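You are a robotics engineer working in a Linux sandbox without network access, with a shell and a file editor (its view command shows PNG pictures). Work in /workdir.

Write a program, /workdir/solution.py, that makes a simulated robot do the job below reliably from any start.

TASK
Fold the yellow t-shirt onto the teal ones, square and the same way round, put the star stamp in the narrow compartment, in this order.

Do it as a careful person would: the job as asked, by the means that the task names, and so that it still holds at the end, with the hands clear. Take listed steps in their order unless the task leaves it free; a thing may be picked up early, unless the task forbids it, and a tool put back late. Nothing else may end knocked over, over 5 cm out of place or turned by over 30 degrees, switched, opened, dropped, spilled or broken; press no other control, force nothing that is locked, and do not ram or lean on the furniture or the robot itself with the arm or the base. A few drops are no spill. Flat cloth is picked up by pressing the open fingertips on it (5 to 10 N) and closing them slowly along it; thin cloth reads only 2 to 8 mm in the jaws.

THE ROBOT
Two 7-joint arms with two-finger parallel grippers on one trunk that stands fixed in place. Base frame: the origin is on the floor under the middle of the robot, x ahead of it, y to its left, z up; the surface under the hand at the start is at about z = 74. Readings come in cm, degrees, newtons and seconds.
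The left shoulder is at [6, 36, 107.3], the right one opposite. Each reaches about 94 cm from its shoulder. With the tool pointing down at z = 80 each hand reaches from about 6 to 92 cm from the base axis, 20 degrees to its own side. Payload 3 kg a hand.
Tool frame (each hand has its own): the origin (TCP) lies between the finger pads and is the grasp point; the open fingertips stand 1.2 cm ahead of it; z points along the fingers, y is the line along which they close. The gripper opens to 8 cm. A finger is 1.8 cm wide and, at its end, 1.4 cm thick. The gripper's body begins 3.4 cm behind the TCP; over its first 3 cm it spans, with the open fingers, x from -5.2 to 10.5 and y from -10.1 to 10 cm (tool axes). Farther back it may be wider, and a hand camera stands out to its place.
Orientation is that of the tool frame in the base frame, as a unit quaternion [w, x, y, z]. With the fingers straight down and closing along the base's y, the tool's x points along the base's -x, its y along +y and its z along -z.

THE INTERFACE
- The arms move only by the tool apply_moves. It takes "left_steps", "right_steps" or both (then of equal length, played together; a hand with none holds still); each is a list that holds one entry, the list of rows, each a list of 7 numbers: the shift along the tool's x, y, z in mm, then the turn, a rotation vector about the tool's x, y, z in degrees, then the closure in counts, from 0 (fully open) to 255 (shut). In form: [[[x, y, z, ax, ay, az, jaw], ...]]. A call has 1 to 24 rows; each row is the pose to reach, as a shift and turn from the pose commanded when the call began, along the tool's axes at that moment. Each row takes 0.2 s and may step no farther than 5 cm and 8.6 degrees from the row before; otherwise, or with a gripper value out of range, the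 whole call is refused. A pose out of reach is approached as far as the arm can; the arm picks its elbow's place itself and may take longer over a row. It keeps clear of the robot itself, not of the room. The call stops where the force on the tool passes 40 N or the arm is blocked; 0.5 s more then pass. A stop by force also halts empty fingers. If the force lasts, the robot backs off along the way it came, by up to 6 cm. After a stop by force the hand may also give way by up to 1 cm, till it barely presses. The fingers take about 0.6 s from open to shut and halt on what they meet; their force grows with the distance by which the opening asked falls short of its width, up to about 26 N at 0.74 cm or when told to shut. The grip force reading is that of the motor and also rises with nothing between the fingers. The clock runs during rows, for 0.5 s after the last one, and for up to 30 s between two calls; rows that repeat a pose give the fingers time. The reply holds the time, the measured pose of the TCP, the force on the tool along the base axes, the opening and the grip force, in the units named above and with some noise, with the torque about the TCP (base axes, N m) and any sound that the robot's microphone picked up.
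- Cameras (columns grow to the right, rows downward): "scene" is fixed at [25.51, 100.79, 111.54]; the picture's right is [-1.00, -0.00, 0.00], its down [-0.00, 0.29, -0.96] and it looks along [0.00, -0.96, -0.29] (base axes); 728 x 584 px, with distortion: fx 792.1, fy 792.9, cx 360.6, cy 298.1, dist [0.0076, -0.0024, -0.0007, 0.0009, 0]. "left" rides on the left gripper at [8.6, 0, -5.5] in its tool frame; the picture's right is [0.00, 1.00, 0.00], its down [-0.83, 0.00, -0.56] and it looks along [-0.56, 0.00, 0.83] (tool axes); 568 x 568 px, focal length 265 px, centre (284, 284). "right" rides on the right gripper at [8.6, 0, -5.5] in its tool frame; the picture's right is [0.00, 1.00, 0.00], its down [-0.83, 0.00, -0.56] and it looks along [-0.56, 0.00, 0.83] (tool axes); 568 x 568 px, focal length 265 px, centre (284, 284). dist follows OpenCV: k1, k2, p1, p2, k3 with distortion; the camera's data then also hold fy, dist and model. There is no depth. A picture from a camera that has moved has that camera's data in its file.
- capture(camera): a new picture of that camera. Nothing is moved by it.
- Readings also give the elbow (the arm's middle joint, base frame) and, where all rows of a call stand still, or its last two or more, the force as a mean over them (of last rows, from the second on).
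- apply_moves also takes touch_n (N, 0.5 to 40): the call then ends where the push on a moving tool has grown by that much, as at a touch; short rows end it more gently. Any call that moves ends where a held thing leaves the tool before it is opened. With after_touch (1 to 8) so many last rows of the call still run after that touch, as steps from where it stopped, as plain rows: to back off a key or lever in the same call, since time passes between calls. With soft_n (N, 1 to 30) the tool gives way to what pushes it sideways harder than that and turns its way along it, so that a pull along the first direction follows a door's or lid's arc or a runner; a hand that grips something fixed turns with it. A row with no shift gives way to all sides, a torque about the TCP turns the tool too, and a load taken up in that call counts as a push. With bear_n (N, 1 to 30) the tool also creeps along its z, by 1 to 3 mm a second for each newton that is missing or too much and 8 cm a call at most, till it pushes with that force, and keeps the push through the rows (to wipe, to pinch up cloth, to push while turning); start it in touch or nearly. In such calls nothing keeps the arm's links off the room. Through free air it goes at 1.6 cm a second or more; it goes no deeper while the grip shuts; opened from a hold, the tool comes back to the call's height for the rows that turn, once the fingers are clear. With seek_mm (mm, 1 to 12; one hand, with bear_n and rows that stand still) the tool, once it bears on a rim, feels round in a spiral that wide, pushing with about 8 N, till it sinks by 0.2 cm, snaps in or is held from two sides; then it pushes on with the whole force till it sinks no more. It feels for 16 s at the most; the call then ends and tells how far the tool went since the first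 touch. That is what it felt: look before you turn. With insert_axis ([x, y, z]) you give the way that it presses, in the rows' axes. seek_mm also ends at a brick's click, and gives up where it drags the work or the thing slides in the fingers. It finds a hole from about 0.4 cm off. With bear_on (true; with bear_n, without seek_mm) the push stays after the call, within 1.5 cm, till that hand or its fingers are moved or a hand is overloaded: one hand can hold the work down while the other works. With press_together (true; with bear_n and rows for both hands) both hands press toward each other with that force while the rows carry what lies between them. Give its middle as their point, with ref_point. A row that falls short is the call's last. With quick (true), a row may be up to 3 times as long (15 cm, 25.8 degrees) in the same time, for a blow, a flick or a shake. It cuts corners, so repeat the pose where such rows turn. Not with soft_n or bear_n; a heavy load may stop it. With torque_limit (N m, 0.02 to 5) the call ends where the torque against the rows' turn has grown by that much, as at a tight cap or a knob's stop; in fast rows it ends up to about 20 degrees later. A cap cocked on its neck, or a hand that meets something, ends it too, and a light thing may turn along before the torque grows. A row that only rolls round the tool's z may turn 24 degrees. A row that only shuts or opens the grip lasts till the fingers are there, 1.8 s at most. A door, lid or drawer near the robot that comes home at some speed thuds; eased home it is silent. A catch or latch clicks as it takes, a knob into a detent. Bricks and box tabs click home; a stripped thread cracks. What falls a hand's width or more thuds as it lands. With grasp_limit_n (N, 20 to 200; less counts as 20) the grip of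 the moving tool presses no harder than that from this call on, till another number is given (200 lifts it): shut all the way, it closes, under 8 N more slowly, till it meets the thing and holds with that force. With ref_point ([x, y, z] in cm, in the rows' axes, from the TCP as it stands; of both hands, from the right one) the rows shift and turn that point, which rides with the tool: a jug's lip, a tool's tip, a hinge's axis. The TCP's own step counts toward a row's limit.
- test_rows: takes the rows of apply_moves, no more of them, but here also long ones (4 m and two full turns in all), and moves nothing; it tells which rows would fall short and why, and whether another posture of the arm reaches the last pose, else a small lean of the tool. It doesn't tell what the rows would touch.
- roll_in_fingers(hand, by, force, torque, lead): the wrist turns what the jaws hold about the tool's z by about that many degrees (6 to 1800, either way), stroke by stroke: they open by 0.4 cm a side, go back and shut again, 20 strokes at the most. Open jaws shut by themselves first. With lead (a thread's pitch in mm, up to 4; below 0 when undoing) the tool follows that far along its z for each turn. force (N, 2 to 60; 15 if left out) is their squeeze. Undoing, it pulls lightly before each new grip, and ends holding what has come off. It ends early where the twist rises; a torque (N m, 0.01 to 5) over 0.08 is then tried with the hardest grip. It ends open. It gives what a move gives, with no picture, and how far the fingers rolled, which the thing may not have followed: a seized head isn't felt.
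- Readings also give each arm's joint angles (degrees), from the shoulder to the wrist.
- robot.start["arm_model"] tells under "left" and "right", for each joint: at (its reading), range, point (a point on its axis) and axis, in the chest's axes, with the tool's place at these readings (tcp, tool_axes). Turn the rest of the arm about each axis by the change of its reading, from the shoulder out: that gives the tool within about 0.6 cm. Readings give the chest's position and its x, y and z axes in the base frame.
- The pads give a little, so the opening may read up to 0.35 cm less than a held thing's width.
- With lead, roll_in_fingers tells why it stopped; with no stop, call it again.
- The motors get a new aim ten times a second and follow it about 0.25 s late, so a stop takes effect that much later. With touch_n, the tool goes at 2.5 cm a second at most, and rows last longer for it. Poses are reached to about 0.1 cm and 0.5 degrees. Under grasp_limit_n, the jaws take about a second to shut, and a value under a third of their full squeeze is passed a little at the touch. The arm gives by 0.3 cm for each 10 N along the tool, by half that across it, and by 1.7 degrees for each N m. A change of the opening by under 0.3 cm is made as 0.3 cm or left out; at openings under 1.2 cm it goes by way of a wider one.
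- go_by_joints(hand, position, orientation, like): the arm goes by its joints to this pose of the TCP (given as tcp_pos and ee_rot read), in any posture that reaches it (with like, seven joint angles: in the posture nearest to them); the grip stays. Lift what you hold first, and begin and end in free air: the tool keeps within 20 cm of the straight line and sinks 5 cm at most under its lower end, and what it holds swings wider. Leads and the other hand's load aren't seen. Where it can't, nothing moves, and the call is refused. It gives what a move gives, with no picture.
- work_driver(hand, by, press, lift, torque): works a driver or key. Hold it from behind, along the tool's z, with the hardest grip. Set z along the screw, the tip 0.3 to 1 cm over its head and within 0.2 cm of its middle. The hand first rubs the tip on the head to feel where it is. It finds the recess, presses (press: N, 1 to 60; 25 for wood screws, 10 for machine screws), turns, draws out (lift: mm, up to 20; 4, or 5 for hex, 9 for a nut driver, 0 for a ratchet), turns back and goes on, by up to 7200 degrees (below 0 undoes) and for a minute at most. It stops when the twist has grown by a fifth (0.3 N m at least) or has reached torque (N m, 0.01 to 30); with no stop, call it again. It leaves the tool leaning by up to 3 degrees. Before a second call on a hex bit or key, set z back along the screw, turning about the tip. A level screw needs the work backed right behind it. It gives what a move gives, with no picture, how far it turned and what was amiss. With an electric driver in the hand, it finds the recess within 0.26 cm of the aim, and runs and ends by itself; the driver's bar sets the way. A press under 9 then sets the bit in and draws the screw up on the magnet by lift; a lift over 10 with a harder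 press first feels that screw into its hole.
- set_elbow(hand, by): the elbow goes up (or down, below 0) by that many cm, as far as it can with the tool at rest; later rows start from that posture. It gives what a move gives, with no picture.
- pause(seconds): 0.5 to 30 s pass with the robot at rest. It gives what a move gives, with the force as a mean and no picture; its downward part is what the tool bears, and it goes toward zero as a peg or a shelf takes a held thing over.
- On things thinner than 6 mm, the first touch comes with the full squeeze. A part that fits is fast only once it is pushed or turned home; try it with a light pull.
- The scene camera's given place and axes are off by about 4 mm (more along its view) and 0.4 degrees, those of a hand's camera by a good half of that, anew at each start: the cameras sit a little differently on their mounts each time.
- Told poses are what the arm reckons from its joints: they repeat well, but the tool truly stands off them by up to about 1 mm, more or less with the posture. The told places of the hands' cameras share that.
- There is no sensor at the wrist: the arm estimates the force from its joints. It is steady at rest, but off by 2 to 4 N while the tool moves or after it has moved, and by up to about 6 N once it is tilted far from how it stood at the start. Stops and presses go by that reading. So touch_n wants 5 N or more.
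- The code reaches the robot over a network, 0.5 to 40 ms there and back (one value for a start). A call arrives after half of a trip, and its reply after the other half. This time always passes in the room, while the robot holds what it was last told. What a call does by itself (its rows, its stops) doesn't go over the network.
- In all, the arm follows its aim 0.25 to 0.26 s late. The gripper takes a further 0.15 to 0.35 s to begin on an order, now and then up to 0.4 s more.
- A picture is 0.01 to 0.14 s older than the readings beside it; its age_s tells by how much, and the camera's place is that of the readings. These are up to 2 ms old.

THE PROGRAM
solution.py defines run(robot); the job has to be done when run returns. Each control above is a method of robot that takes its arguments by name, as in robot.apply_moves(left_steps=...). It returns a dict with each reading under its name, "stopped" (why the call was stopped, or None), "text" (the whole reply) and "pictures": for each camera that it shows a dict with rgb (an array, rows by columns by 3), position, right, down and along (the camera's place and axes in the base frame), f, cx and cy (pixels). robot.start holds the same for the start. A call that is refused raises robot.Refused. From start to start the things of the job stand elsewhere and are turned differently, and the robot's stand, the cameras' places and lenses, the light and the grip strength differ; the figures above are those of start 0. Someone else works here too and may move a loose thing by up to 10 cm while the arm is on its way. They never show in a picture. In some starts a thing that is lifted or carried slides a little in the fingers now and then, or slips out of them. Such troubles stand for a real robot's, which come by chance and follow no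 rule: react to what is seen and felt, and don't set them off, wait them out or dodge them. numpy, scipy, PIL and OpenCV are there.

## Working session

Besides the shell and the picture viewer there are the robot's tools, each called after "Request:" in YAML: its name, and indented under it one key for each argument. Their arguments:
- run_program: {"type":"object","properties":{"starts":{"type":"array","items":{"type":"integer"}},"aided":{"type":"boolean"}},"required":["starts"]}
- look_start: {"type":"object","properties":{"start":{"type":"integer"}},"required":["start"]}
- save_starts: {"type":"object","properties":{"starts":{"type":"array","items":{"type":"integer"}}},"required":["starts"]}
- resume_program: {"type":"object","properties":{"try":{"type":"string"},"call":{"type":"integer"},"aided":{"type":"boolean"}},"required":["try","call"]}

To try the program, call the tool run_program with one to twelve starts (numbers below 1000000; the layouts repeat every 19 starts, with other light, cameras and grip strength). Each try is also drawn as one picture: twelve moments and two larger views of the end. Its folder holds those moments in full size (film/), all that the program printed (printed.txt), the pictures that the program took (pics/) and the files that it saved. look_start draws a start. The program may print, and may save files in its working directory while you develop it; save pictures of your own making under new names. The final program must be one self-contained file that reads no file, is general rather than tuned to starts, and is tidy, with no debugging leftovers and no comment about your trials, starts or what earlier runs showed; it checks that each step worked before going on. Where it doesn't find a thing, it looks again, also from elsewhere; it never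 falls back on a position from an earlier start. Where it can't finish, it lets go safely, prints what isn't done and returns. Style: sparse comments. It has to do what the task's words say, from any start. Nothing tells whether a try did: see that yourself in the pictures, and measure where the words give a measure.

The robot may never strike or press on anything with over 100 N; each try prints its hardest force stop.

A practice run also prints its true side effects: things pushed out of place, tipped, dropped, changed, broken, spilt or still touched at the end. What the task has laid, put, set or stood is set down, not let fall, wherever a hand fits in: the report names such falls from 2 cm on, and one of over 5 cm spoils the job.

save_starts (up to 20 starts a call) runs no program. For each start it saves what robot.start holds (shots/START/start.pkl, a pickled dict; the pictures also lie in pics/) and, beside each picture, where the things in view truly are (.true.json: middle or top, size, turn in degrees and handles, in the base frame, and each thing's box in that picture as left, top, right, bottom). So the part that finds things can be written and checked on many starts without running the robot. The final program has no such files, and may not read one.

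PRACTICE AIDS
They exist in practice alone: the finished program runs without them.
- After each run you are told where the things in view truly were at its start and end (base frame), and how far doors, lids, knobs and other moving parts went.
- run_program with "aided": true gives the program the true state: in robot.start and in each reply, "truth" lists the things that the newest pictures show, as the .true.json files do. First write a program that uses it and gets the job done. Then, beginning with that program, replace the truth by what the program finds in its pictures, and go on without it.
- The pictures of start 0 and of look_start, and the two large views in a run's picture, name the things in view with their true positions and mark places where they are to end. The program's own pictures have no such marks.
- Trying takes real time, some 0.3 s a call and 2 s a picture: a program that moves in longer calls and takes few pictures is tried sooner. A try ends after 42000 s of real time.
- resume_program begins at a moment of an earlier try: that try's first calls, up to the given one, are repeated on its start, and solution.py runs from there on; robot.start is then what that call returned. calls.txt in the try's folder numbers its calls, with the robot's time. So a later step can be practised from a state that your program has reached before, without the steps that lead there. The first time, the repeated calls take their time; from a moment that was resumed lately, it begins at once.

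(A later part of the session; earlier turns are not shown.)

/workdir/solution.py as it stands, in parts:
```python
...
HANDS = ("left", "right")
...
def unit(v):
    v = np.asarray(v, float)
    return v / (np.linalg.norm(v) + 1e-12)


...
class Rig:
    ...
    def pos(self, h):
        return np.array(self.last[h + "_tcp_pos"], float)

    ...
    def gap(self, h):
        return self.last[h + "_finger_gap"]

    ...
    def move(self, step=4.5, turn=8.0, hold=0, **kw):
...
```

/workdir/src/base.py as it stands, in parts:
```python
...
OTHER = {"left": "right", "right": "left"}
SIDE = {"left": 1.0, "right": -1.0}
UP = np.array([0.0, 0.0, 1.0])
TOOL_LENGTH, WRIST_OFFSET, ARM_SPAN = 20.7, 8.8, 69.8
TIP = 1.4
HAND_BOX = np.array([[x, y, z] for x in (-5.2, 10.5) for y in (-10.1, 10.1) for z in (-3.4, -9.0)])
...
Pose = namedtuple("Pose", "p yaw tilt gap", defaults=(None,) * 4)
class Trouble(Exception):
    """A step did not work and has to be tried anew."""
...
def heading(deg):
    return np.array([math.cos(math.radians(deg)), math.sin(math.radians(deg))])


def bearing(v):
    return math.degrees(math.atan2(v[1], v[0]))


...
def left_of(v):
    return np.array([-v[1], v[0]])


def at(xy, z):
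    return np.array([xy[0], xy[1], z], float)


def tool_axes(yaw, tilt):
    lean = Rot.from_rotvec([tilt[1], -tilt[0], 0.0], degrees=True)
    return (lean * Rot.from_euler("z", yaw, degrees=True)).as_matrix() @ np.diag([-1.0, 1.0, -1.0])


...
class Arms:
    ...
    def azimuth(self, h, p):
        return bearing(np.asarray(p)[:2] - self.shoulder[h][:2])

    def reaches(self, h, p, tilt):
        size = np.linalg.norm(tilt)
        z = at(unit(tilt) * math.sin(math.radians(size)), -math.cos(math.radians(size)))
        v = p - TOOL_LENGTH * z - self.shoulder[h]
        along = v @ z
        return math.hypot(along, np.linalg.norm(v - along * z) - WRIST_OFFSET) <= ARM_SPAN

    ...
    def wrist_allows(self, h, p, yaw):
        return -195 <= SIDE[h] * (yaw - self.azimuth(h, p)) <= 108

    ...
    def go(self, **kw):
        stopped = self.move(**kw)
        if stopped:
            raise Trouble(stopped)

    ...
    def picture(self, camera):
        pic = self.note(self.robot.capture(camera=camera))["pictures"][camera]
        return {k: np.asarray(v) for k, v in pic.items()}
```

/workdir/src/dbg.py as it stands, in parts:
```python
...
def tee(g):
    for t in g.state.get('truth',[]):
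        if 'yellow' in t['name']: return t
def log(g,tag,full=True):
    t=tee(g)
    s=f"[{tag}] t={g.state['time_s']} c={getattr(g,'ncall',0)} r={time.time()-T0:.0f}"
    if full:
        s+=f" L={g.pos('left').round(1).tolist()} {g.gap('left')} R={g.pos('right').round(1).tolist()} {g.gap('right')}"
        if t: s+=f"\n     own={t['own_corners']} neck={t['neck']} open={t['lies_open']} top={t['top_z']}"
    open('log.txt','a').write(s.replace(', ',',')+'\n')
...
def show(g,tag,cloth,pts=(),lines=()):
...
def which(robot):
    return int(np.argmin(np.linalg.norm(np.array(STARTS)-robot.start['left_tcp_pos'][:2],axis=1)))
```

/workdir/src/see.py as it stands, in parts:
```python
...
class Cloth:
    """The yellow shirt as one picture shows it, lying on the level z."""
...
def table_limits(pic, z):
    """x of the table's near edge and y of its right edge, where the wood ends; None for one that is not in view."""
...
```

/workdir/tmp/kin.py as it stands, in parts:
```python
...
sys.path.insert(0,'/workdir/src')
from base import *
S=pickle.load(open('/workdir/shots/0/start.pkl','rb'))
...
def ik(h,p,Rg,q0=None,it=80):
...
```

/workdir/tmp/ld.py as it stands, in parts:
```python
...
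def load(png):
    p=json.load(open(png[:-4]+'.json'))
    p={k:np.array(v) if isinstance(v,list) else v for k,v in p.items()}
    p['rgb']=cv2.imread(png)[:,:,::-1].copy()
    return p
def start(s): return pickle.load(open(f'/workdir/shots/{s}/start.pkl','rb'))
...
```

```bash
cd /workdir; cat > src/act.py <<'E'


class Bench(Arms):
    """The hands at the table: looking, pinching, hanging and laying cloth."""

    def __init__(self, robot):
        super().__init__(robot)
        self.table = 74.0
        self.near, self.wall, self.tray_side = 40.0, -60.0, -5.0

    @property
    def lane(self):
        """y of the middle of the free stretch between the tray and the wall."""
        return float(np.clip(self.tray_side - 29, self.wall + 37, -16))

    def parked(self, h):
        return Pose([34, 30 if h == "left" else -42, self.table + 36], 0, [0, 0], 8)

    def view_pose(self, h, target, height, back=0.0):
        """The camera this high over the table, with the target in the middle of the free part of its picture."""
        eye = np.array([min(target[0] - back, 66 - 0.3 * height), max(target[1], self.wall + 16)])
        tilt = np.array([math.degrees(math.atan2(target[0] - eye[0], height)) - 18, 0.0])
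        return Pose(at(eye, self.table + height) - tool_axes(0, tilt) @ [8.6, 0, -5.5], 0, tilt, 8)

    def raised(self, h, height):
        p = self.pos(h)
        return Pose(at(p, max(p[2], self.table + height)))

    def look(self, target, height=54, level=0.4):
        """Look at the shirt with the right hand, the left one out of the way."""
        for _ in range(3):
            self.go(right=[self.raised("right", 12), self.view_pose("right", target, height)],
                    left=[self.raised("left", 14), self.parked("left")])
            cloth = Cloth(self.picture("right"), self.table + level)
            if not cloth.found or cloth.whole:
                break
            target, height = cloth.centre, min(height + 8, 62)
        return cloth

    def clear_of_room(self, pose):
        axes = tool_axes(pose.yaw, pose.tilt)
        body = pose.p + HAND_BOX @ axes.T
        wrist = pose.p - TOOL_LENGTH * axes[:, 2]
        return min(body[:, 1].min(), wrist[1] - 8) > self.wall + 1.5 and body[:, 2].min() > pose.p[2] - 0.3

    def pinch_poses(self, h, xy, across, z=None):
        """Every pose in which this hand can close along `across` at xy with both fingertips level."""
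        p = at(xy, self.table + TIP if z is None else z)
        poses = []
        for yaw in bearing(across) + np.arange(-450, 451, 180):
            way = heading(yaw) * np.sign(math.cos(math.radians(yaw - self.azimuth(h, p))))
            tilt = next((way * a for a in np.arange(0, 32.0) if self.reaches(h, p, way * a)), None)
            if tilt is not None and self.wrist_allows(h, p, yaw) and self.clear_of_room(Pose(p, yaw, tilt)):
                poses.append(Pose(p, yaw, tilt))
        return poses

    def pinch_pose(self, h, xy, across, prefer=0.0, slack=0):
        for turn in sorted(range(-slack, slack + 1, 15), key=abs):
            poses = self.pinch_poses(h, xy, heading(bearing(across) + turn))
            if poses:
                return min(poses, key=lambda q: abs(q.yaw - prefer) + 3 * np.linalg.norm(q.tilt))
        return None

    def pinch(self, poses, width=4.0, above=2.0):
        """Press the open fingertips on the cloth and shut them."""
        self.go(**{h: [self.raised(h, 10), q._replace(p=q.p + 9 * UP, gap=width), Pose(q.p + above * UP)] for h, q in poses.items()})
        for h, q in poses.items():
            self.move(**{h: Pose(q.p - 1.2 * UP)}, touch_n=6)
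            log(self, f"touch {h} z={self.pos(h)[2]:.2f} f={self.state[h + '_force'][2]}", False)  #DBG
            self.move(**{h: Pose(self.pos(h) - 0.22 * UP, gap=0)}, hold=2)
        log(self, "pinched")  #DBG
        if not all(self.holds(h) for h in poses):
            raise Trouble("the pinch caught no cloth")

    def holds(self, h):
        return self.aim_gap[h] == 0 and self.gap(h) > 0.05

    def let_go(self, hands=HANDS, width=4.0):
        hands = [h for h in hands if self.aim_gap[h] == 0]
        if hands:
            self.move(**{h: Pose(gap=width) for h in hands}, hold=1)
            self.move(**{h: [Pose(self.pos(h) + 3 * UP), self.raised(h, 12)] for h in hands})

    def pick_heap(self, cloth):
        """Pinch the corner of the heap that is easiest to get at."""
        options = []
        for corner in cloth.corners:
            spot = corner.p + 1.3 * corner.inward
            for h in HANDS:
                pose = self.pinch_pose(h, spot, left_of(corner.inward), slack=45)
                if pose:
                    out = unit(corner.p - cloth.centre)
                    options.append((corner.angle / 60 - out @ heading(115) + (h == "left"), h, pose))
        if not options:
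            raise Trouble("no corner of the shirt is in reach")
        _, h, pose = min(options, key=lambda o: o[0])
        show(self, "heap", cloth, [pose.p])  #DBG
        self.pinch({h: pose}, 3.6, 3.0)
        return h

    def hang_pose(self, h):
        return Pose([44, -26 if h == "right" else -2, self.table + 74], -45 * SIDE[h], [0, 0])

    def side_pose(self, h, target, distance, swing=0.0):
        """The hand lying nearly level, pointing at the target from its own side."""
        yaw = -SIDE[h] * (90 - swing)
        return Pose(at(target[:2] - distance * heading(yaw), target[2]), yaw, 75 * heading(yaw), 8)

    def take_lowest(self, holder):
        """Let the shirt hang from one hand and take its lowest tip with the other; gives the length between them."""
        h = OTHER[holder]
        top = self.hang_pose(holder)
        rest = np.array(top.p) - 47 * UP
        first = self.side_pose(h, rest, 24, 48)
        self.go(**{holder: [self.raised(holder, 30), Pose(top.p - 8 * UP, top.yaw, top.tilt)],
                   h: [self.raised(h, 30), first._replace(p=first.p + [0, 8 * SIDE[h], 3], tilt=first.tilt / 2)]}, ease=True)
        self.go(**{holder: top, h: first}, hold=2)
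        log(self, "hung")  #DBG
        for _ in range(3):
            if not self.holds(holder):
                raise Trouble("the shirt slipped from the hand")
            pics = [self.picture(h)]
            self.go(**{h: self.side_pose(h, rest, 22)})
            pics.append(self.picture(h))
            tip = lowest_point(pics, self.pos(holder))
            if tip is None:
                raise Trouble("the hanging shirt is not in view")
            log(self, f"tip {tip.round(1)}")  #DBG
            self.go(**{h: self.side_pose(h, tip + 3 * UP, 13, 35)})
            pics = [self.picture(h)]
            self.go(**{h: self.side_pose(h, tip + 2 * UP, 10, -5)})
            pics.append(self.picture(h))
            closer = lowest_point(pics, self.pos(holder))
            tip = tip if closer is None else closer
            log(self, f"tip {tip.round(1)}")  #DBG
            grip = self.side_pose(h, tip + 1.2 * UP, -0.6)
            if grip.p[2] < self.table + 13:
                raise Trouble("the shirt hangs too low")
            self.go(**{h: [self.side_pose(h, grip.p, 6), grip, Pose(gap=0)]}, step=3.0, hold=3)
            log(self, "took")  #DBG
            if self.holds(h):
                return np.linalg.norm(self.pos(h) - self.pos(holder))
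            self.go(**{h: [Pose(gap=8), self.side_pose(h, grip.p, 14), first]})
        raise Trouble("the hanging tip was missed")

    def hold_up(self, span, height, x, yaws):
        """Both hands side by side over the free stretch."""
        return {h: Pose([x, self.lane + SIDE[h] * span / 2, self.table + height], yaws[h], [0, 0]) for h in HANDS}

    def tighten(self, most):
        """Part the hands till the cloth between them is taut; gives their distance."""
        a, b = self.pos("left"), self.pos("right")
        half = unit(a - b) * (most - np.linalg.norm(a - b)) / 2
        stopped = self.move(left=Pose(a + half), right=Pose(b - half), touch_n=5)
        log(self, "taut")  #DBG
        return np.linalg.norm(self.pos("left") - self.pos("right")) - (1.0 if stopped else 0.0)

    def far_x(self, y):
        return self.shoulder["left"][0] + math.sqrt(88.5 ** 2 - (y - self.shoulder["left"][1]) ** 2)

    def lay(self, span, drop, end):
        """Lay the shirt that hangs from both hands on the table, drawing it toward the robot till they are at x = end."""
        yaws = {h: self.pose(h).yaw for h in HANDS}
        far = min(end + drop + 9, self.far_x(self.lane + span / 2))
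        end = min(end, far - drop - 3)
        path = [(drop + 6, far), (drop - 1, far - 2), (drop - 8, far - 10), (7, end + 7), (2.3, end)]
        poses = [self.hold_up(span, z, x, yaws) for z, x in path]
        self.go(**poses[0], ease=True)
        if not all(self.holds(h) for h in HANDS):
            raise Trouble("the shirt slipped from a hand")
        self.go(**{h: [q[h] for q in poses[1:]] for h in HANDS}, step=3.5)
        log(self, "laid")  #DBG
        self.let_go()
E
cat > tmp/e4.py <<'E'


def two(g, cloth, pts, span, drop):
    pts = sorted(pts, key=lambda p: -p[1])
    line = pts[0] - pts[1]
    poses = {}
    for h, p in zip(HANDS, pts):
        c = min(cloth.corners, key=lambda c: np.linalg.norm(c.p - p))
        spot, inward = (c.p, c.inward) if np.linalg.norm(c.p - p) < 3.5 else (p, unit(cloth.centre - p))
        poses[h] = g.pinch_pose(h, spot + 2.0 * inward, line, prefer=bearing(line) - 90, slack=90)
    show(g, "two", cloth, [q.p for q in poses.values() if q])
    if not all(poses.values()): raise Trouble("unreachable")
    g.pinch(poses, 4.0)
    d = np.linalg.norm(poses['left'].p - poses['right'].p)
    yaws = {h: poses[h].yaw - (bearing(line) - 90) for h in HANDS}
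    up = g.hold_up(min(d, span) - 2, drop + 6, 60, yaws)
    g.go(**{h: [g.raised(h, 10), up[h]] for h in HANDS})
    d = g.tighten(span + 1)
    g.lay(d, drop, g.near + 3)


def run(robot):
    g = Bench(robot); s = which(robot)
    tray = [t for t in robot.start['truth'] if 'tray' in t['name']][0]
    a = math.radians(abs(tray['yaw'] + 90))
    g.tray_side = tray['centre'][1] - 11.5 * math.cos(a) - 16.5 * math.sin(a)
    try:
        cloth = g.look([52, -40], 46, 1.0)
        near, wall = table_limits(cloth.pic, g.table)
        g.near, g.wall = near or 25, wall
        log(g, f"limits {near} {wall} lane {g.lane}")
        cloth = g.look(cloth.centre, 30, 0.6)
        h = g.pick_heap(cloth)
        d = g.take_lowest(h)
        if d < 46:
            g.go(**{h: Pose(gap=8)}, hold=2)
            h = OTHER[h]
            g.go(**{OTHER[h]: Pose(g.pos(OTHER[h]) + [0, -14 * SIDE[h], -6])})
            d = g.take_lowest(h)
        up = g.hold_up(d - 6, 42, 55, {"left": -90, "right": 90})
        mid = (g.pos(OTHER[h]) + up[OTHER[h]].p) / 2
        g.go(**{h: [Pose((g.pos(h) + up[h].p) / 2), up[h]], OTHER[h]: [Pose(mid, tilt=g.pose(OTHER[h]).tilt / 2), up[OTHER[h]]]})
        d = g.tighten(55)
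        g.lay(d, 33, g.near + 2)
        cloth = g.look([g.near + 20, g.lane])
        T = tee(g); C = np.array(T['own_corners'])[:, :2]
        two(g, cloth, [C[2], C[3]], 50, 36)
        cloth = g.look([g.near + 22, g.lane])
        T = tee(g); C = np.array(T['own_corners'])[:, :2]
        two(g, cloth, [C[0], C[1]], 29, 42)
        cloth = g.look([g.near + 22, g.lane]); show(g, "end", cloth); log(g, "end")
    except Trouble as e:
        log(g, "TROUBLE " + str(e)); print("TROUBLE", e)
E
cat > build.sh <<'E'
#!/bin/bash
# dev build: ./build.sh main.py
cd /workdir; cat $(for m in base see shape act fold job; do [ -f src/$m.py ] && echo src/$m.py; done) src/dbg.py $1 > solution.py; python3 -m py_compile solution.py
E
chmod +x build.sh; ./build.sh tmp/e4.py
cat > tmp/fake.py <<'E'
"""kinematic dry-run robot: checks row limits and IK reach; pictures come from a callback"""
import numpy as np, pickle, kin
from scipy.spatial.transform import Rotation as Rot
class Fake:
    class Refused(Exception): pass
    def __init__(s,k=0,verbose=True):
        s.start=pickle.load(open(f'/workdir/shots/{k}/start.pkl','rb')); s.st=dict(s.start); s.t=0; s.v=verbose
        s.q={h:np.array(s.start[h+'_joint angles']) for h in('left','right')}
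    def apply_moves(s,**kw):
        for h in('left','right'):
            if h+'_steps' not in kw: continue
            rows=np.array(kw[h+'_steps'][0]); assert len(rows)<=24
            p0=np.array(s.st[h+'_tcp_pos']); w,x,y,z=s.st[h+'_ee_rot']; R0=Rot.from_quat([x,y,z,w])
            pp,Rp=p0,R0;k=3 if kw.get('quick') else 1
            for i,r in enumerate(rows):
                p=p0+R0.apply(r[:3]/10);R=R0*Rot.from_rotvec(r[3:6],degrees=True)
                assert np.linalg.norm(p-pp)<=5*k and np.degrees((Rp.inv()*R).magnitude())<=8.6*k,(h,i,np.linalg.norm(p-pp),np.degrees((Rp.inv()*R).magnitude()))
                pp,Rp=p,R
                s.q[h],e,a=kin.ik(h,p,R.as_matrix(),s.q[h])
                if (e>0.3 or a>2) and s.v: print('  short',h,p.round(0),round(e,1),round(a,1),s.q[h].round(0))
            x,y,z,w=R.as_quat(); s.st[h+'_tcp_pos']=p.tolist(); s.st[h+'_ee_rot']=[w,x,y,z]; s.st[h+'_finger_gap']=max(0.2,8*(1-rows[-1][6]/255))
        s.t+=len(rows)*0.2+0.5; s.st['time_s']=round(s.t,1)
        return dict(s.st,stopped=None)
    def pause(s,seconds): return dict(s.st)
    def capture(s,camera): return dict(s.st)
E
cat > tmp/d1.py <<'E'
import os,sys
sys.path.insert(0,'/workdir/tmp'); os.makedirs('/workdir/tmp/dry',exist_ok=True); os.chdir('/workdir/tmp/dry')
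from fake import Fake
exec(open('/workdir/solution.py').read())
r=Fake(3); g=Bench(r); g.near,g.wall,g.tray_side=30,-69,10
cloth=Cloth(g.picture('right'),74.6)
g.go(right=g.view_pose('right',[52,-40],46),left=g.parked('left')); print(g.pose('right'))
h=g.pick_heap(cloth); print(g.pose('right'))
lowest_point=lambda pics,top: top-[0,0,52]
print(g.take_lowest(h)); print(r.t)
g.go(**{h: Pose(gap=8)}, hold=2); h=OTHER[h]
g.go(**{OTHER[h]: Pose(g.pos(OTHER[h]) + [0, -14 * SIDE[h], -6])})
d=g.take_lowest(h); print(r.t)
up = g.hold_up(d - 6, 42, 55, {"left": -90, "right": 90})
mid = (g.pos(OTHER[h]) + up[OTHER[h]].p) / 2
g.go(**{h: [Pose((g.pos(h) + up[h].p) / 2), up[h]], OTHER[h]: [Pose(mid, tilt=g.pose(OTHER[h]).tilt / 2), up[OTHER[h]]]})
d = g.tighten(52); g.lay(d, 33, g.near + 2); print(r.t)
g.go(right=g.view_pose('right',[62,-22],54),left=g.parked('left')); print(g.pose('right'),r.t)
E
sed -i 's/^from base import \*/from base import unit, Rot/' tmp/kin.py; python3 tmp/d1.py
```

```text
Pose(p=array([ 58.47949257, -40.        , 112.11164301]), yaw=1.0658141036401503e-14, tilt=array([-1.8000000e+01, -2.2858597e-18]), gap=8.0)
Pose(p=array([ 57.98295002, -39.66597653,  73.98      ]), yaw=-72.24371970001192, tilt=array([ 0., -0.]), gap=0.0)
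  short left [ 26.  -9. 101.] 0.7 2.1 [-13. -55.  89. 164.   0. -32.  61.]
  short left [ 26. -10. 101.] 1.1 3.6 [-15. -69.  93. 161.   0. -32.  74.]
  short left [ 26. -10. 101.] 1.1 3.6 [-15. -69.  93. 161.   0. -32.  74.]
  short left [ 26. -10. 101.] 1.1 3.6 [-15. -69.  93. 161.   0. -32.  74.]
  short left [ 28.  -9. 101.] 6.7 16.2 [-14. -51.  91. 170.  13. -32.  46.]
  short left [ 31.  -8. 101.] 8.5 23.2 [-18. -40.  78. 170. -26. -32.  54.]
  short left [ 33.  -8. 101.] 3.6 11.7 [103.  -6. -45. 159.   0. -32.  -5.]
  short left [ 35.  -7. 101.] 2.4 9.8 [139. -38. -85. 158.  11. -32. -47.]
  short left [ 37.  -6. 101.] 1.2 7.1 [139. -56. -88. 159.  15. -32. -70.]
  short left [ 40. -10. 100.] 1.8 8.5 [146. -65. -92. 151.  18. -31. -81.]
  short left [ 39. -12. 100.] 2.0 12.1 [ 161.  -38. -107.  144.    1.  -31.  -40.]
  short left [ 38. -13.  99.] 7.5 24.4 [ 161.  -23. -106.  157.   -1.  -31.  -20.]
  short left [ 37. -15.  99.] 11.1 27.5 [ 161.    2. -104.  162.  -14.  -31.   15.]
  short left [ 38. -15.  99.] 4.5 14.3 [ 162.  -39. -102.  142.   12.  -31.  -46.]
  short left [ 39. -16.  99.] 2.2 15.2 [162. -54. -98. 142.  24. -31. -71.]
  short left [ 41. -16.  98.] 1.2 4.3 [ 164.  -55. -108.  138.   -4.  -31.  -54.]
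  short left [ 44. -24.  97.] 2.4 1.9 [163. -82. -98. 124.  15. -15. -99.]
  short left [ 44. -27.  97.] 6.2 8.0 [ 163.  -85. -101.  127.  -13.  -15.  -75.]
  short left [ 44. -27.  97.] 6.2 8.0 [ 163.  -85. -101.  127.  -13.  -15.  -75.]
  short left [ 44. -27.  97.] 6.2 8.0 [ 163.  -85. -101.  127.  -13.  -15.  -75.]
  short left [ 44. -27.  97.] 6.2 8.0 [ 163.  -85. -101.  127.  -13.  -15.  -75.]
  short left [ 44. -27.  97.] 6.2 8.0 [ 163.  -85. -101.  127.  -13.  -15.  -75.]
50.803543183522144
23.700000000000003
  short left [ 44. -27.  99.] 5.6 6.6 [ 163.  -81. -100.  126.  -12.  -14.  -72.]
  short left [ 44. -27. 102.] 4.6 3.9 [163. -75. -99. 124.  -6. -12. -72.]
  short left [ 44. -26. 105.] 3.6 2.4 [163. -65. -98. 123.  -1.  -9. -66.]
  short left [ 44.  -2. 139.] 0.5 0.7 [164. -23. -92.  61. -25. 114.  15.]
  short left [ 44.  -2. 140.] 0.8 1.1 [164. -23. -92.  60. -26. 115.  15.]
  short right [ 28. -28. 108.] 2.1 3.0 [-38. -95.  27. 173.  58.  95. -73.]
  short right [ 27. -27. 107.] 3.7 5.2 [-40. -95.  29. 173.  60.  97. -74.]
  short right [ 27. -27. 106.] 4.6 6.5 [-41. -95.  30. 173.  62.  98. -75.]
  short right [ 27. -26. 105.] 5.1 7.2 [-41. -95.  31. 173.  63.  99. -75.]
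  short right [ 26. -26. 105.] 5.6 7.9 [-41. -95.  31. 173.  63.  99. -75.]
  short right [ 26. -26. 104.] 6.1 8.6 [-42. -95.  32. 173.  64. 100. -76.]
  short left [ 44.  -2. 141.] 0.5 0.8 [164. -22. -92.  59. -26. 114.  14.]
  short left [ 44.  -2. 143.] 0.4 0.5 [164. -21. -92.  58. -26. 113.  14.]
  short right [ 26. -25. 104.] 7.6 10.8 [-42. -95.  34. 173.  70. 100. -76.]
  short right [ 26. -23. 103.] 9.2 13.0 [-41. -95.  36. 173.  77.  98. -75.]
  short right [ 26. -22. 102.] 10.9 14.8 [-37. -95.  41. 173.  85.  93. -72.]
  short right [ 26. -21. 102.] 13.3 13.1 [-20. -95.  61. 173. 103.  71. -59.]
  short right [ 26. -19. 101.] 6.7 9.8 [  48.  -57.   10.  173.  141.   -7. -128.]
  short right [ 26. -18. 101.] 8.0 12.5 [  43.  -56.   13.  173.  141.   -0. -128.]
  short right [ 26. -18. 101.] 8.0 12.5 [  43.  -56.   13.  173.  141.   -0. -128.]
  short right [ 26. -18. 101.] 8.0 12.5 [  43.  -56.   13.  173.  141.   -0. -128.]
  short right [ 28. -19. 101.] 7.1 10.2 [  37.  -51.   17.  173.  141.    7. -128.]
  short right [ 31. -20. 101.] 7.2 9.6 [  27.  -47.   24.  173.  141.   17. -128.]
  short right [ 40. -23. 101.] 2.0 4.7 [  88.  -86.  -77.  152.  130.  -26. -209.]
  short right [ 42. -23. 101.] 3.9 9.8 [  93.  -86.  -77.  149.  129.  -26. -209.]
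  short right [ 44. -24. 101.] 5.7 15.3 [  96.  -86.  -78.  147.  128.  -26. -209.]
  short right [ 43. -22. 101.] 3.5 9.4 [  95.  -86.  -78.  147.  128.  -26. -209.]
  short right [ 42. -20. 100.] 1.3 3.3 [  94.  -89.  -79.  149.  127.  -26. -209.]
  short right [ 43. -12.  98.] 1.8 5.4 [ 112.  -94.  -81.  143.  111.  -29. -196.]
  short right [ 45. -12.  98.] 3.6 11.0 [ 115.  -94.  -81.  142.  110.  -29. -196.]
  short right [ 44. -10.  98.] 2.4 7.9 [ 118.  -94.  -81.  140.  110.  -29. -196.]
  short right [44. -7. 97.] 1.4 5.3 [ 121.  -94.  -81.  138.  109.  -29. -196.]
  short right [44. -4. 97.] 0.9 3.1 [ 124.  -94.  -83.  136.  108.  -25. -196.]
40.100000000000016
  short right [ 46.  -8. 100.] 0.8 2.3 [ 124.  -82.  -80.  129.  125.  -33. -206.]
  short right [ 47. -11. 102.] 1.8 5.4 [ 120.  -73.  -79.  130.  130.  -33. -206.]
  short right [ 48. -15. 103.] 3.0 8.9 [ 116.  -65.  -77.  131.  133.  -33. -206.]
  short right [ 49. -18. 105.] 4.4 12.6 [ 112.  -58.  -76.  132.  135.  -33. -206.]
  short right [ 50. -21. 107.] 5.8 16.5 [ 108.  -52.  -74.  132.  136.  -33. -206.]
  short right [ 50. -24. 108.] 7.0 19.8 [ 104.  -47.  -72.  133.  136.  -33. -206.]
  short right [ 51. -27. 109.] 8.2 23.1 [ 100.  -42.  -71.  133.  135.  -33. -206.]
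  short right [ 52. -30. 111.] 9.2 26.2 [  96.  -37.  -69.  134.  134.  -33. -206.]
  short right [ 53. -33. 112.] 10.2 29.0 [  92.  -33.  -68.  134.  132.  -33. -206.]
  short right [ 53. -36. 113.] 11.0 31.7 [  88.  -28.  -66.  134.  129.  -33. -206.]
  short right [ 54. -39. 115.] 11.7 34.0 [  83.  -23.  -65.  134.  126.  -33. -206.]
  short right [ 55. -41. 116.] 12.1 35.9 [  78.  -18.  -63.  134.  122.  -33. -206.]
  short right [ 55. -45. 116.] 12.3 36.8 [  76.  -19.  -64.  135.  118.  -33. -206.]
  short left [ 72.   7. 113.] 0.6 0.9 [163. -61. -91.  62. -64. 101. -42.]
  short left [ 73.   7. 113.] 1.1 1.6 [163. -62. -91.  62. -65. 100. -43.]
  short left [ 74.   7. 113.] 1.2 1.7 [163. -63. -91.  62. -66.  99. -43.]
  short right [ 57. -45. 116.] 12.1 37.1 [  83.  -18.  -71.  132.  118.  -33. -206.]
  short right [ 60. -45. 115.] 11.9 37.6 [  93.  -18.  -82.  128.  117.  -33. -206.]
  short right [ 63. -45. 115.] 11.8 38.4 [ 106.  -19.  -94.  124.  115.  -33. -206.]
  short right [ 67. -45. 114.] 11.8 39.4 [ 117.  -21. -105.  119.  114.  -33. -206.]
  short right [ 70. -45. 114.] 11.8 40.2 [ 125.  -23. -113.  115.  113.  -33. -206.]
  short right [ 72. -45. 113.] 11.9 40.9 [ 130.  -24. -117.  111.  112.  -33. -206.]
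  short right [ 73. -45. 113.] 12.0 41.3 [ 133.  -25. -120.  110.  111.  -33. -206.]
  short right [ 74. -45. 113.] 12.1 41.5 [ 134.  -26. -121.  109.  111.  -33. -206.]
  short left [ 73.   7. 111.] 0.6 0.8 [163. -64. -91.  63. -67.  99. -42.]
  short right [ 73. -45. 111.] 11.6 39.7 [ 135.  -27. -122.  110.  111.  -33. -206.]
  short right [ 73. -45. 108.] 11.0 37.9 [ 136.  -28. -124.  110.  111.  -33. -206.]
  short right [ 72. -45. 106.] 10.5 36.1 [ 137.  -29. -125.  111.  110.  -33. -206.]
  short right [ 70. -45. 104.] 10.0 34.0 [ 136.  -29. -124.  114.  111.  -33. -206.]
  short right [ 68. -45. 102.] 9.4 31.9 [ 134.  -28. -124.  116.  111.  -33. -206.]
  short right [ 66. -45. 101.] 8.9 29.8 [ 133.  -28. -123.  119.  111.  -33. -206.]
  short right [ 64. -45.  99.] 8.3 27.7 [ 132.  -28. -122.  121.  111.  -33. -206.]
  short right [ 61. -45.  97.] 7.6 25.1 [ 130.  -28. -121.  125.  111.  -33. -206.]
  short right [ 58. -45.  95.] 7.0 22.4 [ 128.  -28. -120.  128.  111.  -33. -206.]
  short right [ 56. -45.  93.] 6.3 19.7 [ 126.  -29. -119.  131.  111.  -33. -206.]
  short right [ 53. -45.  91.] 5.5 17.1 [ 125.  -29. -118.  134.  111.  -33. -206.]
  short right [ 50. -45.  89.] 4.8 14.4 [ 123.  -30. -118.  137.  110.  -33. -206.]
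  short right [ 47. -45.  87.] 4.0 11.7 [ 122.  -31. -118.  140.  110.  -33. -206.]
  short right [ 45. -45.  85.] 3.2 9.1 [ 120.  -32. -117.  143.  109.  -33. -206.]
  short right [ 42. -45.  83.] 2.3 6.5 [ 119.  -33. -118.  146.  108.  -33. -206.]
  short right [ 39. -45.  81.] 1.4 3.9 [ 117.  -34. -118.  148.  106.  -33. -206.]
  short right [ 37. -45.  79.] 0.7 1.9 [ 115.  -36. -119.  150.  104.  -33. -206.]
  short right [ 32. -45.  83.] 1.1 2.5 [ 103.  -25. -107.  159.  111.  -27. -209.]
  short right [ 32. -45.  86.] 2.4 5.2 [  93.  -23.  -94.  162.  114.  -27. -209.]
52.300000000000026
  short right [ 34. -43.  89.] 3.2 6.8 [  92.  -19.  -89.  158.  125.  -27. -209.]
  short right [ 36. -41.  91.] 4.1 8.7 [  91.  -16.  -85.  154.  134.  -27. -209.]
  short right [ 38. -40.  94.] 5.0 10.9 [  88.  -13.  -81.  150.  143.  -27. -209.]
  short right [ 40. -38.  97.] 5.9 13.4 [  83.  -10.  -75.  147.  151.  -27. -209.]
  short right [ 42. -36. 100.] 6.9 16.1 [  75.   -8.  -67.  143.  159.  -27. -209.]
  short right [ 44. -34. 102.] 8.2 19.9 [  75.  -10.  -69.  141.  159.  -27. -209.]
  short right [ 46. -33. 105.] 9.7 24.7 [  76.  -13.  -70.  138.  159.  -27. -209.]
  short right [ 48. -31. 108.] 10.0 26.3 [  73.   -9.  -59.  136.  159.  -27. -186.]
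  short right [ 50. -29. 111.] 10.8 29.7 [  73.   -9.  -57.  133.  159.  -27. -176.]
  short right [ 52. -27. 113.] 11.6 33.1 [  76.   -9.  -58.  130.  159.  -27. -168.]
  short right [ 54. -26. 116.] 12.3 36.5 [  79.   -9.  -60.  126.  159.  -27. -160.]
  short right [ 56. -24. 119.] 13.0 39.8 [  84.   -9.  -63.  123.  159.  -27. -152.]
  short right [ 58. -22. 122.] 13.6 43.1 [  91.   -9.  -68.  119.  159.  -27. -144.]
Pose(p=array([ 57.85857151, -22.        , 121.73346785]), yaw=-7.105427357601002e-15, tilt=array([-5.26913121e+00,  1.67383402e-15]), gap=8.0) 55.40000000000003
```

```bash
cd /workdir; python3 - <<'E'
import re
s=open('src/act.py').read()
s=s.replace("yaw = -SIDE[h] * (90 - swing)","yaw = -SIDE[h] * (90 + swing)")
s=s.replace("first = self.side_pose(h, rest, 24, 48)","first = self.side_pose(h, rest, 23, 42)")
s=s.replace("self.side_pose(h, rest, 22)","self.side_pose(h, rest, 22, 0)").replace("10, -5)","10, 0)")
s=s.replace('[44, -26 if h == "right" else -2, self.table + 74]','[44, -24 if h == "right" else 8, self.table + 74]')
open('src/act.py','w').write(s)
s=open('tmp/fake.py').read()
s=s.replace("if (e>0.3 or a>2) and s.v: print(","if (e>0.5 or a>2) and s.v and not said: said=True; print(round(s.t),").replace("pp,Rp=p0,R0;","said=False;pp,Rp=p0,R0;")
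s=s.replace("s.q[h],e,a=kin.ik(h,p,R.as_matrix(),s.q[h])","q0=s.q[h].copy(); q0[2]*=0.7; s.q[h],e,a=kin.ik(h,p,R.as_matrix(),q0)")
open('tmp/fake.py','w').write(s)
E
./build.sh tmp/e4.py; python3 tmp/d1.py
```

```text
Pose(p=array([ 58.47949257, -40.        , 112.11164301]), yaw=1.0658141036401503e-14, tilt=array([-1.8000000e+01, -2.2858597e-18]), gap=8.0)
Pose(p=array([ 57.98295002, -39.66597653,  73.98      ]), yaw=-72.24371970001192, tilt=array([ 0., -0.]), gap=0.0)
50.803543183522144
24.3
40.70000000000001
52.90000000000002
Pose(p=array([ 57.85857151, -22.        , 121.73346785]), yaw=-7.105427357601002e-15, tilt=array([-5.26913121e+00,  5.85610056e-16]), gap=8.0) 56.00000000000002
```

Request:
run_program:
  starts: [0,1,2,3,6,9,11,16]
  aided: true

```text
start 0: the program ran to its end; ended at 124 s after 61 calls; force stops 0; side effects: none; picture: runs/005_start0/film.png
truly, at the start (base frame, cm): yellow t-shirt middle [67.3, -50.1, 76.2], its own corners (two of the hem, then the upper outer ends) [[62.6, -53.0, 74.3], [67.7, -49.4, 74.2], [71.4, -55.8, 74.1], [61.4, -39.3, 74.2]], the middle of its top edge [71.4, -46.0, 74.2], 22% lying open; star stamp middle [35.4, 46.5, 77.1], turned -88.0 degrees; narrow compartment top [37.0, 21.1, 74.5], turned -90.0 degrees; folded teal t-shirt middle [52.9, 21.0, 77.6], turned -90.0 degrees; folded teal t-shirt middle [53.6, 21.0, 75.5], turned -91.0 degrees; shirt tray middle [49.9, 21.1, 74.8], turned -90.0 degrees
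truly, at the end (base frame, cm): yellow t-shirt middle [48.2, -19.8, 74.5], its own corners (two of the hem, then the upper outer ends) [[35.7, -33.0, 74.9], [33.9, -4.6, 77.0], [60.0, 3.0, 75.1], [59.1, -42.5, 75.4]], the middle of its top edge [67.8, -20.7, 74.4], 83% lying open; star stamp middle [35.4, 46.5, 77.1], turned -88.0 degrees; narrow compartment top [37.0, 21.1, 74.5], turned -90.0 degrees; folded teal t-shirt middle [52.9, 21.0, 77.6], turned -90.0 degrees; shirt tray middle [49.9, 21.1, 74.8], turned -90.0 degrees; folded teal t-shirt middle [53.6, 21.0, 75.5], turned -91.0 degrees

start 1: the program ran to its end; ended at 110 s after 52 calls; force stops 0; side effects: none; picture: runs/005_start1/film.png
truly, at the start (base frame, cm): yellow t-shirt middle [71.3, -41.3, 76.2], its own corners (two of the hem, then the upper outer ends) [[67.0, -44.9, 74.3], [71.5, -40.6, 74.2], [76.1, -46.4, 74.1], [63.9, -31.4, 74.2]], the middle of its top edge [74.7, -36.7, 74.2], 22% lying open; star stamp middle [40.8, 49.8, 77.1], turned -118.0 degrees; narrow compartment top [39.7, 26.4, 74.5], turned -106.0 degrees; folded teal t-shirt middle [55.0, 21.9, 77.6], turned -105.0 degrees; folded teal t-shirt middle [55.6, 21.6, 75.5], turned -106.0 degrees; shirt tray middle [52.1, 22.9, 74.8], turned -106.0 degrees
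truly, at the end (base frame, cm): yellow t-shirt middle [47.8, -20.6, 74.5], its own corners (two of the hem, then the upper outer ends) [[35.1, -35.8, 75.1], [33.6, -7.8, 75.7], [57.5, 2.8, 74.1], [61.9, -37.5, 75.5]], the middle of its top edge [66.9, -20.9, 74.2], 81% lying open; star stamp middle [40.8, 49.8, 77.1], turned -118.0 degrees; narrow compartment top [39.7, 26.4, 74.5], turned -106.0 degrees; folded teal t-shirt middle [55.0, 21.9, 77.6], turned -105.0 degrees; shirt tray middle [52.1, 22.9, 74.8], turned -106.0 degrees; folded teal t-shirt middle [55.6, 21.6, 75.5], turned -106.0 degrees

start 2: the program ran to its end; ended at 92 s after 49 calls; force stops 0; side effects: tee is still touched; picture: runs/005_start2/film.png
truly, at the start (base frame, cm): yellow t-shirt middle [59.5, -49.4, 76.2], its own corners (two of the hem, then the upper outer ends) [[55.3, -53.0, 74.3], [59.8, -48.8, 74.2], [64.4, -54.5, 74.1], [52.2, -39.6, 74.2]], the middle of its top edge [63.0, -44.8, 74.2], 22% lying open; star stamp middle [33.5, 40.4, 77.1], turned -100.0 degrees; narrow compartment top [35.5, 18.1, 74.5], turned -109.0 degrees; folded teal t-shirt middle [50.5, 12.6, 77.6], turned -109.0 degrees; folded teal t-shirt middle [51.0, 12.5, 75.5], turned -110.0 degrees; shirt tray middle [47.6, 13.8, 74.8], turned -109.0 degrees
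truly, at the end (base frame, cm): yellow t-shirt middle [36.6, -30.8, 74.6], its own corners (two of the hem, then the upper outer ends) [[44.2, -27.1, 74.2], [27.2, -5.2, 74.2], [56.6, -22.8, 75.0], [24.1, -54.6, 74.2]], the middle of its top edge [46.4, -44.3, 74.2], 65% lying open; star stamp middle [33.5, 40.4, 77.1], turned -100.0 degrees; narrow compartment top [35.5, 18.1, 74.5], turned -109.0 degrees; folded teal t-shirt middle [50.5, 12.6, 77.6], turned -109.0 degrees; folded teal t-shirt middle [51.0, 12.5, 75.5], turned -110.0 degrees; shirt tray middle [47.6, 13.8, 74.8], turned -109.0 degrees
TROUBLE the pinch caught no cloth

start 3: the program ran to its end; ended at 60 s after 37 calls; force stops 0; side effects: tee is still touched; picture: runs/005_start3/film.png
truly, at the start (base frame, cm): yellow t-shirt middle [63.2, -49.6, 76.2], its own corners (two of the hem, then the upper outer ends) [[58.2, -52.0, 74.3], [63.6, -49.0, 74.2], [66.6, -55.7, 74.1], [58.6, -38.2, 74.2]], the middle of its top edge [67.7, -46.0, 74.2], 22% lying open; star stamp middle [32.0, 45.9, 77.1], turned -84.0 degrees; narrow compartment top [31.7, 24.3, 74.5], turned -91.0 degrees; folded teal t-shirt middle [47.6, 23.9, 77.6], turned -90.0 degrees; folded teal t-shirt middle [48.3, 23.9, 75.5], turned -91.0 degrees; shirt tray middle [44.5, 24.1, 74.8], turned -91.0 degrees
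truly, at the end (base frame, cm): yellow t-shirt middle [45.4, -22.8, 119.1], its own corners (two of the hem, then the upper outer ends) [[48.1, -20.0, 112.5], [43.8, -26.3, 96.9], [44.9, -18.2, 99.3], [43.3, -24.7, 146.5]], the middle of its top edge [37.7, -25.4, 122.2], 13% lying open; star stamp middle [32.0, 45.9, 77.1], turned -84.0 degrees; narrow compartment top [31.7, 24.3, 74.5], turned -91.0 degrees; folded teal t-shirt middle [47.6, 23.9, 77.6], turned -90.0 degrees; folded teal t-shirt middle [48.3, 23.9, 75.5], turned -91.0 degrees; shirt tray middle [44.5, 24.1, 74.8], turned -91.0 degrees
TROUBLE the hanging tip was missed

start 6: the program crashed; ended at 58 s after 28 calls; force stops 0; side effects: tee on the floor; picture: runs/005_start6/film.png
truly, at the start (base frame, cm): yellow t-shirt middle [76.5, -55.8, 76.2], its own corners (two of the hem, then the upper outer ends) [[71.6, -58.4, 74.3], [76.8, -55.2, 74.2], [80.1, -61.8, 74.1], [71.4, -44.6, 74.2]], the middle of its top edge [80.8, -52.0, 74.2], 22% lying open; star stamp middle [43.2, 34.9, 77.1], turned -103.0 degrees; narrow compartment top [42.9, 12.6, 74.5], turned -87.0 degrees; folded teal t-shirt middle [58.8, 13.4, 77.6], turned -86.0 degrees; shirt tray middle [55.7, 13.4, 74.8], turned -87.0 degrees; folded teal t-shirt middle [59.7, 13.8, 75.5], turned -87.0 degrees
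truly, at the end (base frame, cm): yellow t-shirt middle [31.5, -23.6, 1.5], its own corners (two of the hem, then the upper outer ends) [[24.1, -9.0, 0.5], [41.2, -5.7, 0.5], [33.0, -34.5, 0.1], [28.2, -30.3, 0.1]], the middle of its top edge [18.7, -34.7, 1.2], 35% lying open; star stamp middle [43.2, 34.9, 77.1], turned -103.0 degrees; narrow compartment top [42.9, 12.6, 74.5], turned -87.0 degrees; folded teal t-shirt middle [58.8, 13.4, 77.6], turned -86.0 degrees; shirt tray middle [55.7, 13.4, 74.8], turned -87.0 degrees
Traceback (most recent call last):
  File "solution.py", line 631, in run
    two(g, cloth, [C[2], C[3]], 50, 36)
    ~~~^^^^^^^^^^^^^^^^^^^^^^^^^^^^^^^^
  File "solution.py", line 592, in two
    c = min(cloth.corners, key=lambda c: np.linalg.norm(c.p - p))
            ^^^^^^^^^^^^^
AttributeError: 'Cloth' object has no attribute 'corners'

start 9: the program ran to its end; ended at 90 s after 44 calls; force stops 0; side effects: tee is still touched; picture: runs/005_start9/film.png
truly, at the start (base frame, cm): yellow t-shirt middle [70.1, -44.8, 76.2], its own corners (two of the hem, then the upper outer ends) [[64.7, -46.2, 74.3], [70.6, -44.3, 74.2], [72.2, -51.5, 74.1], [67.9, -32.7, 74.2]], the middle of its top edge [75.2, -42.2, 74.2], 22% lying open; star stamp middle [49.4, 49.5, 77.1], turned -113.0 degrees; narrow compartment top [46.5, 31.1, 74.5], turned -95.0 degrees; folded teal t-shirt middle [62.3, 29.6, 77.6], turned -94.0 degrees; folded teal t-shirt middle [63.0, 29.3, 75.5], turned -95.0 degrees; shirt tray middle [59.3, 30.0, 74.8], turned -95.0 degrees
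truly, at the end (base frame, cm): yellow t-shirt middle [46.5, -10.5, 75.2], its own corners (two of the hem, then the upper outer ends) [[59.4, -8.8, 74.9], [49.3, 9.2, 74.9], [42.4, 6.6, 74.6], [42.5, -38.0, 74.6]], the middle of its top edge [50.9, -14.9, 74.2], 41% lying open; star stamp middle [49.4, 49.5, 77.1], turned -113.0 degrees; narrow compartment top [46.5, 31.1, 74.5], turned -95.0 degrees; shirt tray middle [59.3, 30.0, 74.8], turned -95.0 degrees; folded teal t-shirt middle [62.3, 29.6, 77.6], turned -94.0 degrees; folded teal t-shirt middle [63.0, 29.3, 75.5], turned -95.0 degrees
TROUBLE the pinch caught no cloth

start 11: the program ran to its end; ended at 70 s after 35 calls; force stops 0; side effects: tee is still touched; picture: runs/005_start11/film.png
truly, at the start (base frame, cm): yellow t-shirt middle [61.3, -60.6, 76.2], its own corners (two of the hem, then the upper outer ends) [[55.7, -61.2, 74.3], [61.8, -60.2, 74.2], [62.4, -67.5, 74.1], [60.7, -48.3, 74.2]], the middle of its top edge [66.7, -58.7, 74.2], 22% lying open; star stamp middle [36.2, 35.3, 77.1], turned -61.0 degrees; narrow compartment top [32.9, 16.9, 74.5], turned -98.0 degrees; folded teal t-shirt middle [48.6, 14.5, 77.6], turned -97.0 degrees; folded teal t-shirt middle [49.3, 13.9, 75.5], turned -99.0 degrees; shirt tray middle [45.6, 15.1, 74.8], turned -98.0 degrees
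truly, at the end (base frame, cm): yellow t-shirt middle [36.3, -24.4, 74.4], its own corners (two of the hem, then the upper outer ends) [[44.2, -22.9, 74.7], [29.6, 2.5, 74.3], [55.3, -15.8, 74.1], [23.4, -47.6, 71.0]], the middle of its top edge [46.1, -39.0, 74.2], 68% lying open; star stamp middle [36.2, 35.3, 77.1], turned -61.0 degrees; narrow compartment top [32.9, 16.9, 74.5], turned -98.0 degrees; folded teal t-shirt middle [48.6, 14.5, 77.6], turned -97.0 degrees; folded teal t-shirt middle [49.3, 13.9, 75.5], turned -99.0 degrees; shirt tray middle [45.6, 15.1, 74.8], turned -98.0 degrees
TROUBLE the pinch caught no cloth

start 16: the program ran to its end; ended at 109 s after 52 calls; force stops 0; side effects: none; picture: runs/005_start16/film.png
truly, at the start (base frame, cm): yellow t-shirt middle [80.6, -44.7, 76.2], its own corners (two of the hem, then the upper outer ends) [[76.0, -47.7, 74.3], [81.0, -44.0, 74.2], [84.8, -50.3, 74.1], [74.5, -34.0, 74.2]], the middle of its top edge [84.6, -40.5, 74.2], 22% lying open; star stamp middle [47.4, 41.6, 77.1], turned -106.0 degrees; narrow compartment top [47.4, 17.1, 74.5], turned -84.0 degrees; folded teal t-shirt middle [63.2, 18.7, 77.6], turned -83.0 degrees; folded teal t-shirt middle [64.1, 19.4, 75.5], turned -84.0 degrees; shirt tray middle [60.1, 18.6, 74.8], turned -84.0 degrees
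truly, at the end (base frame, cm): yellow t-shirt middle [53.0, -21.6, 73.4], its own corners (two of the hem, then the upper outer ends) [[38.2, -32.2, 63.8], [36.4, -5.8, 65.9], [64.6, 0.2, 74.4], [63.8, -42.3, 76.0]], the middle of its top edge [72.3, -23.3, 74.2], 75% lying open; star stamp middle [47.4, 41.6, 77.1], turned -106.0 degrees; narrow compartment top [47.4, 17.1, 74.5], turned -84.0 degrees
```

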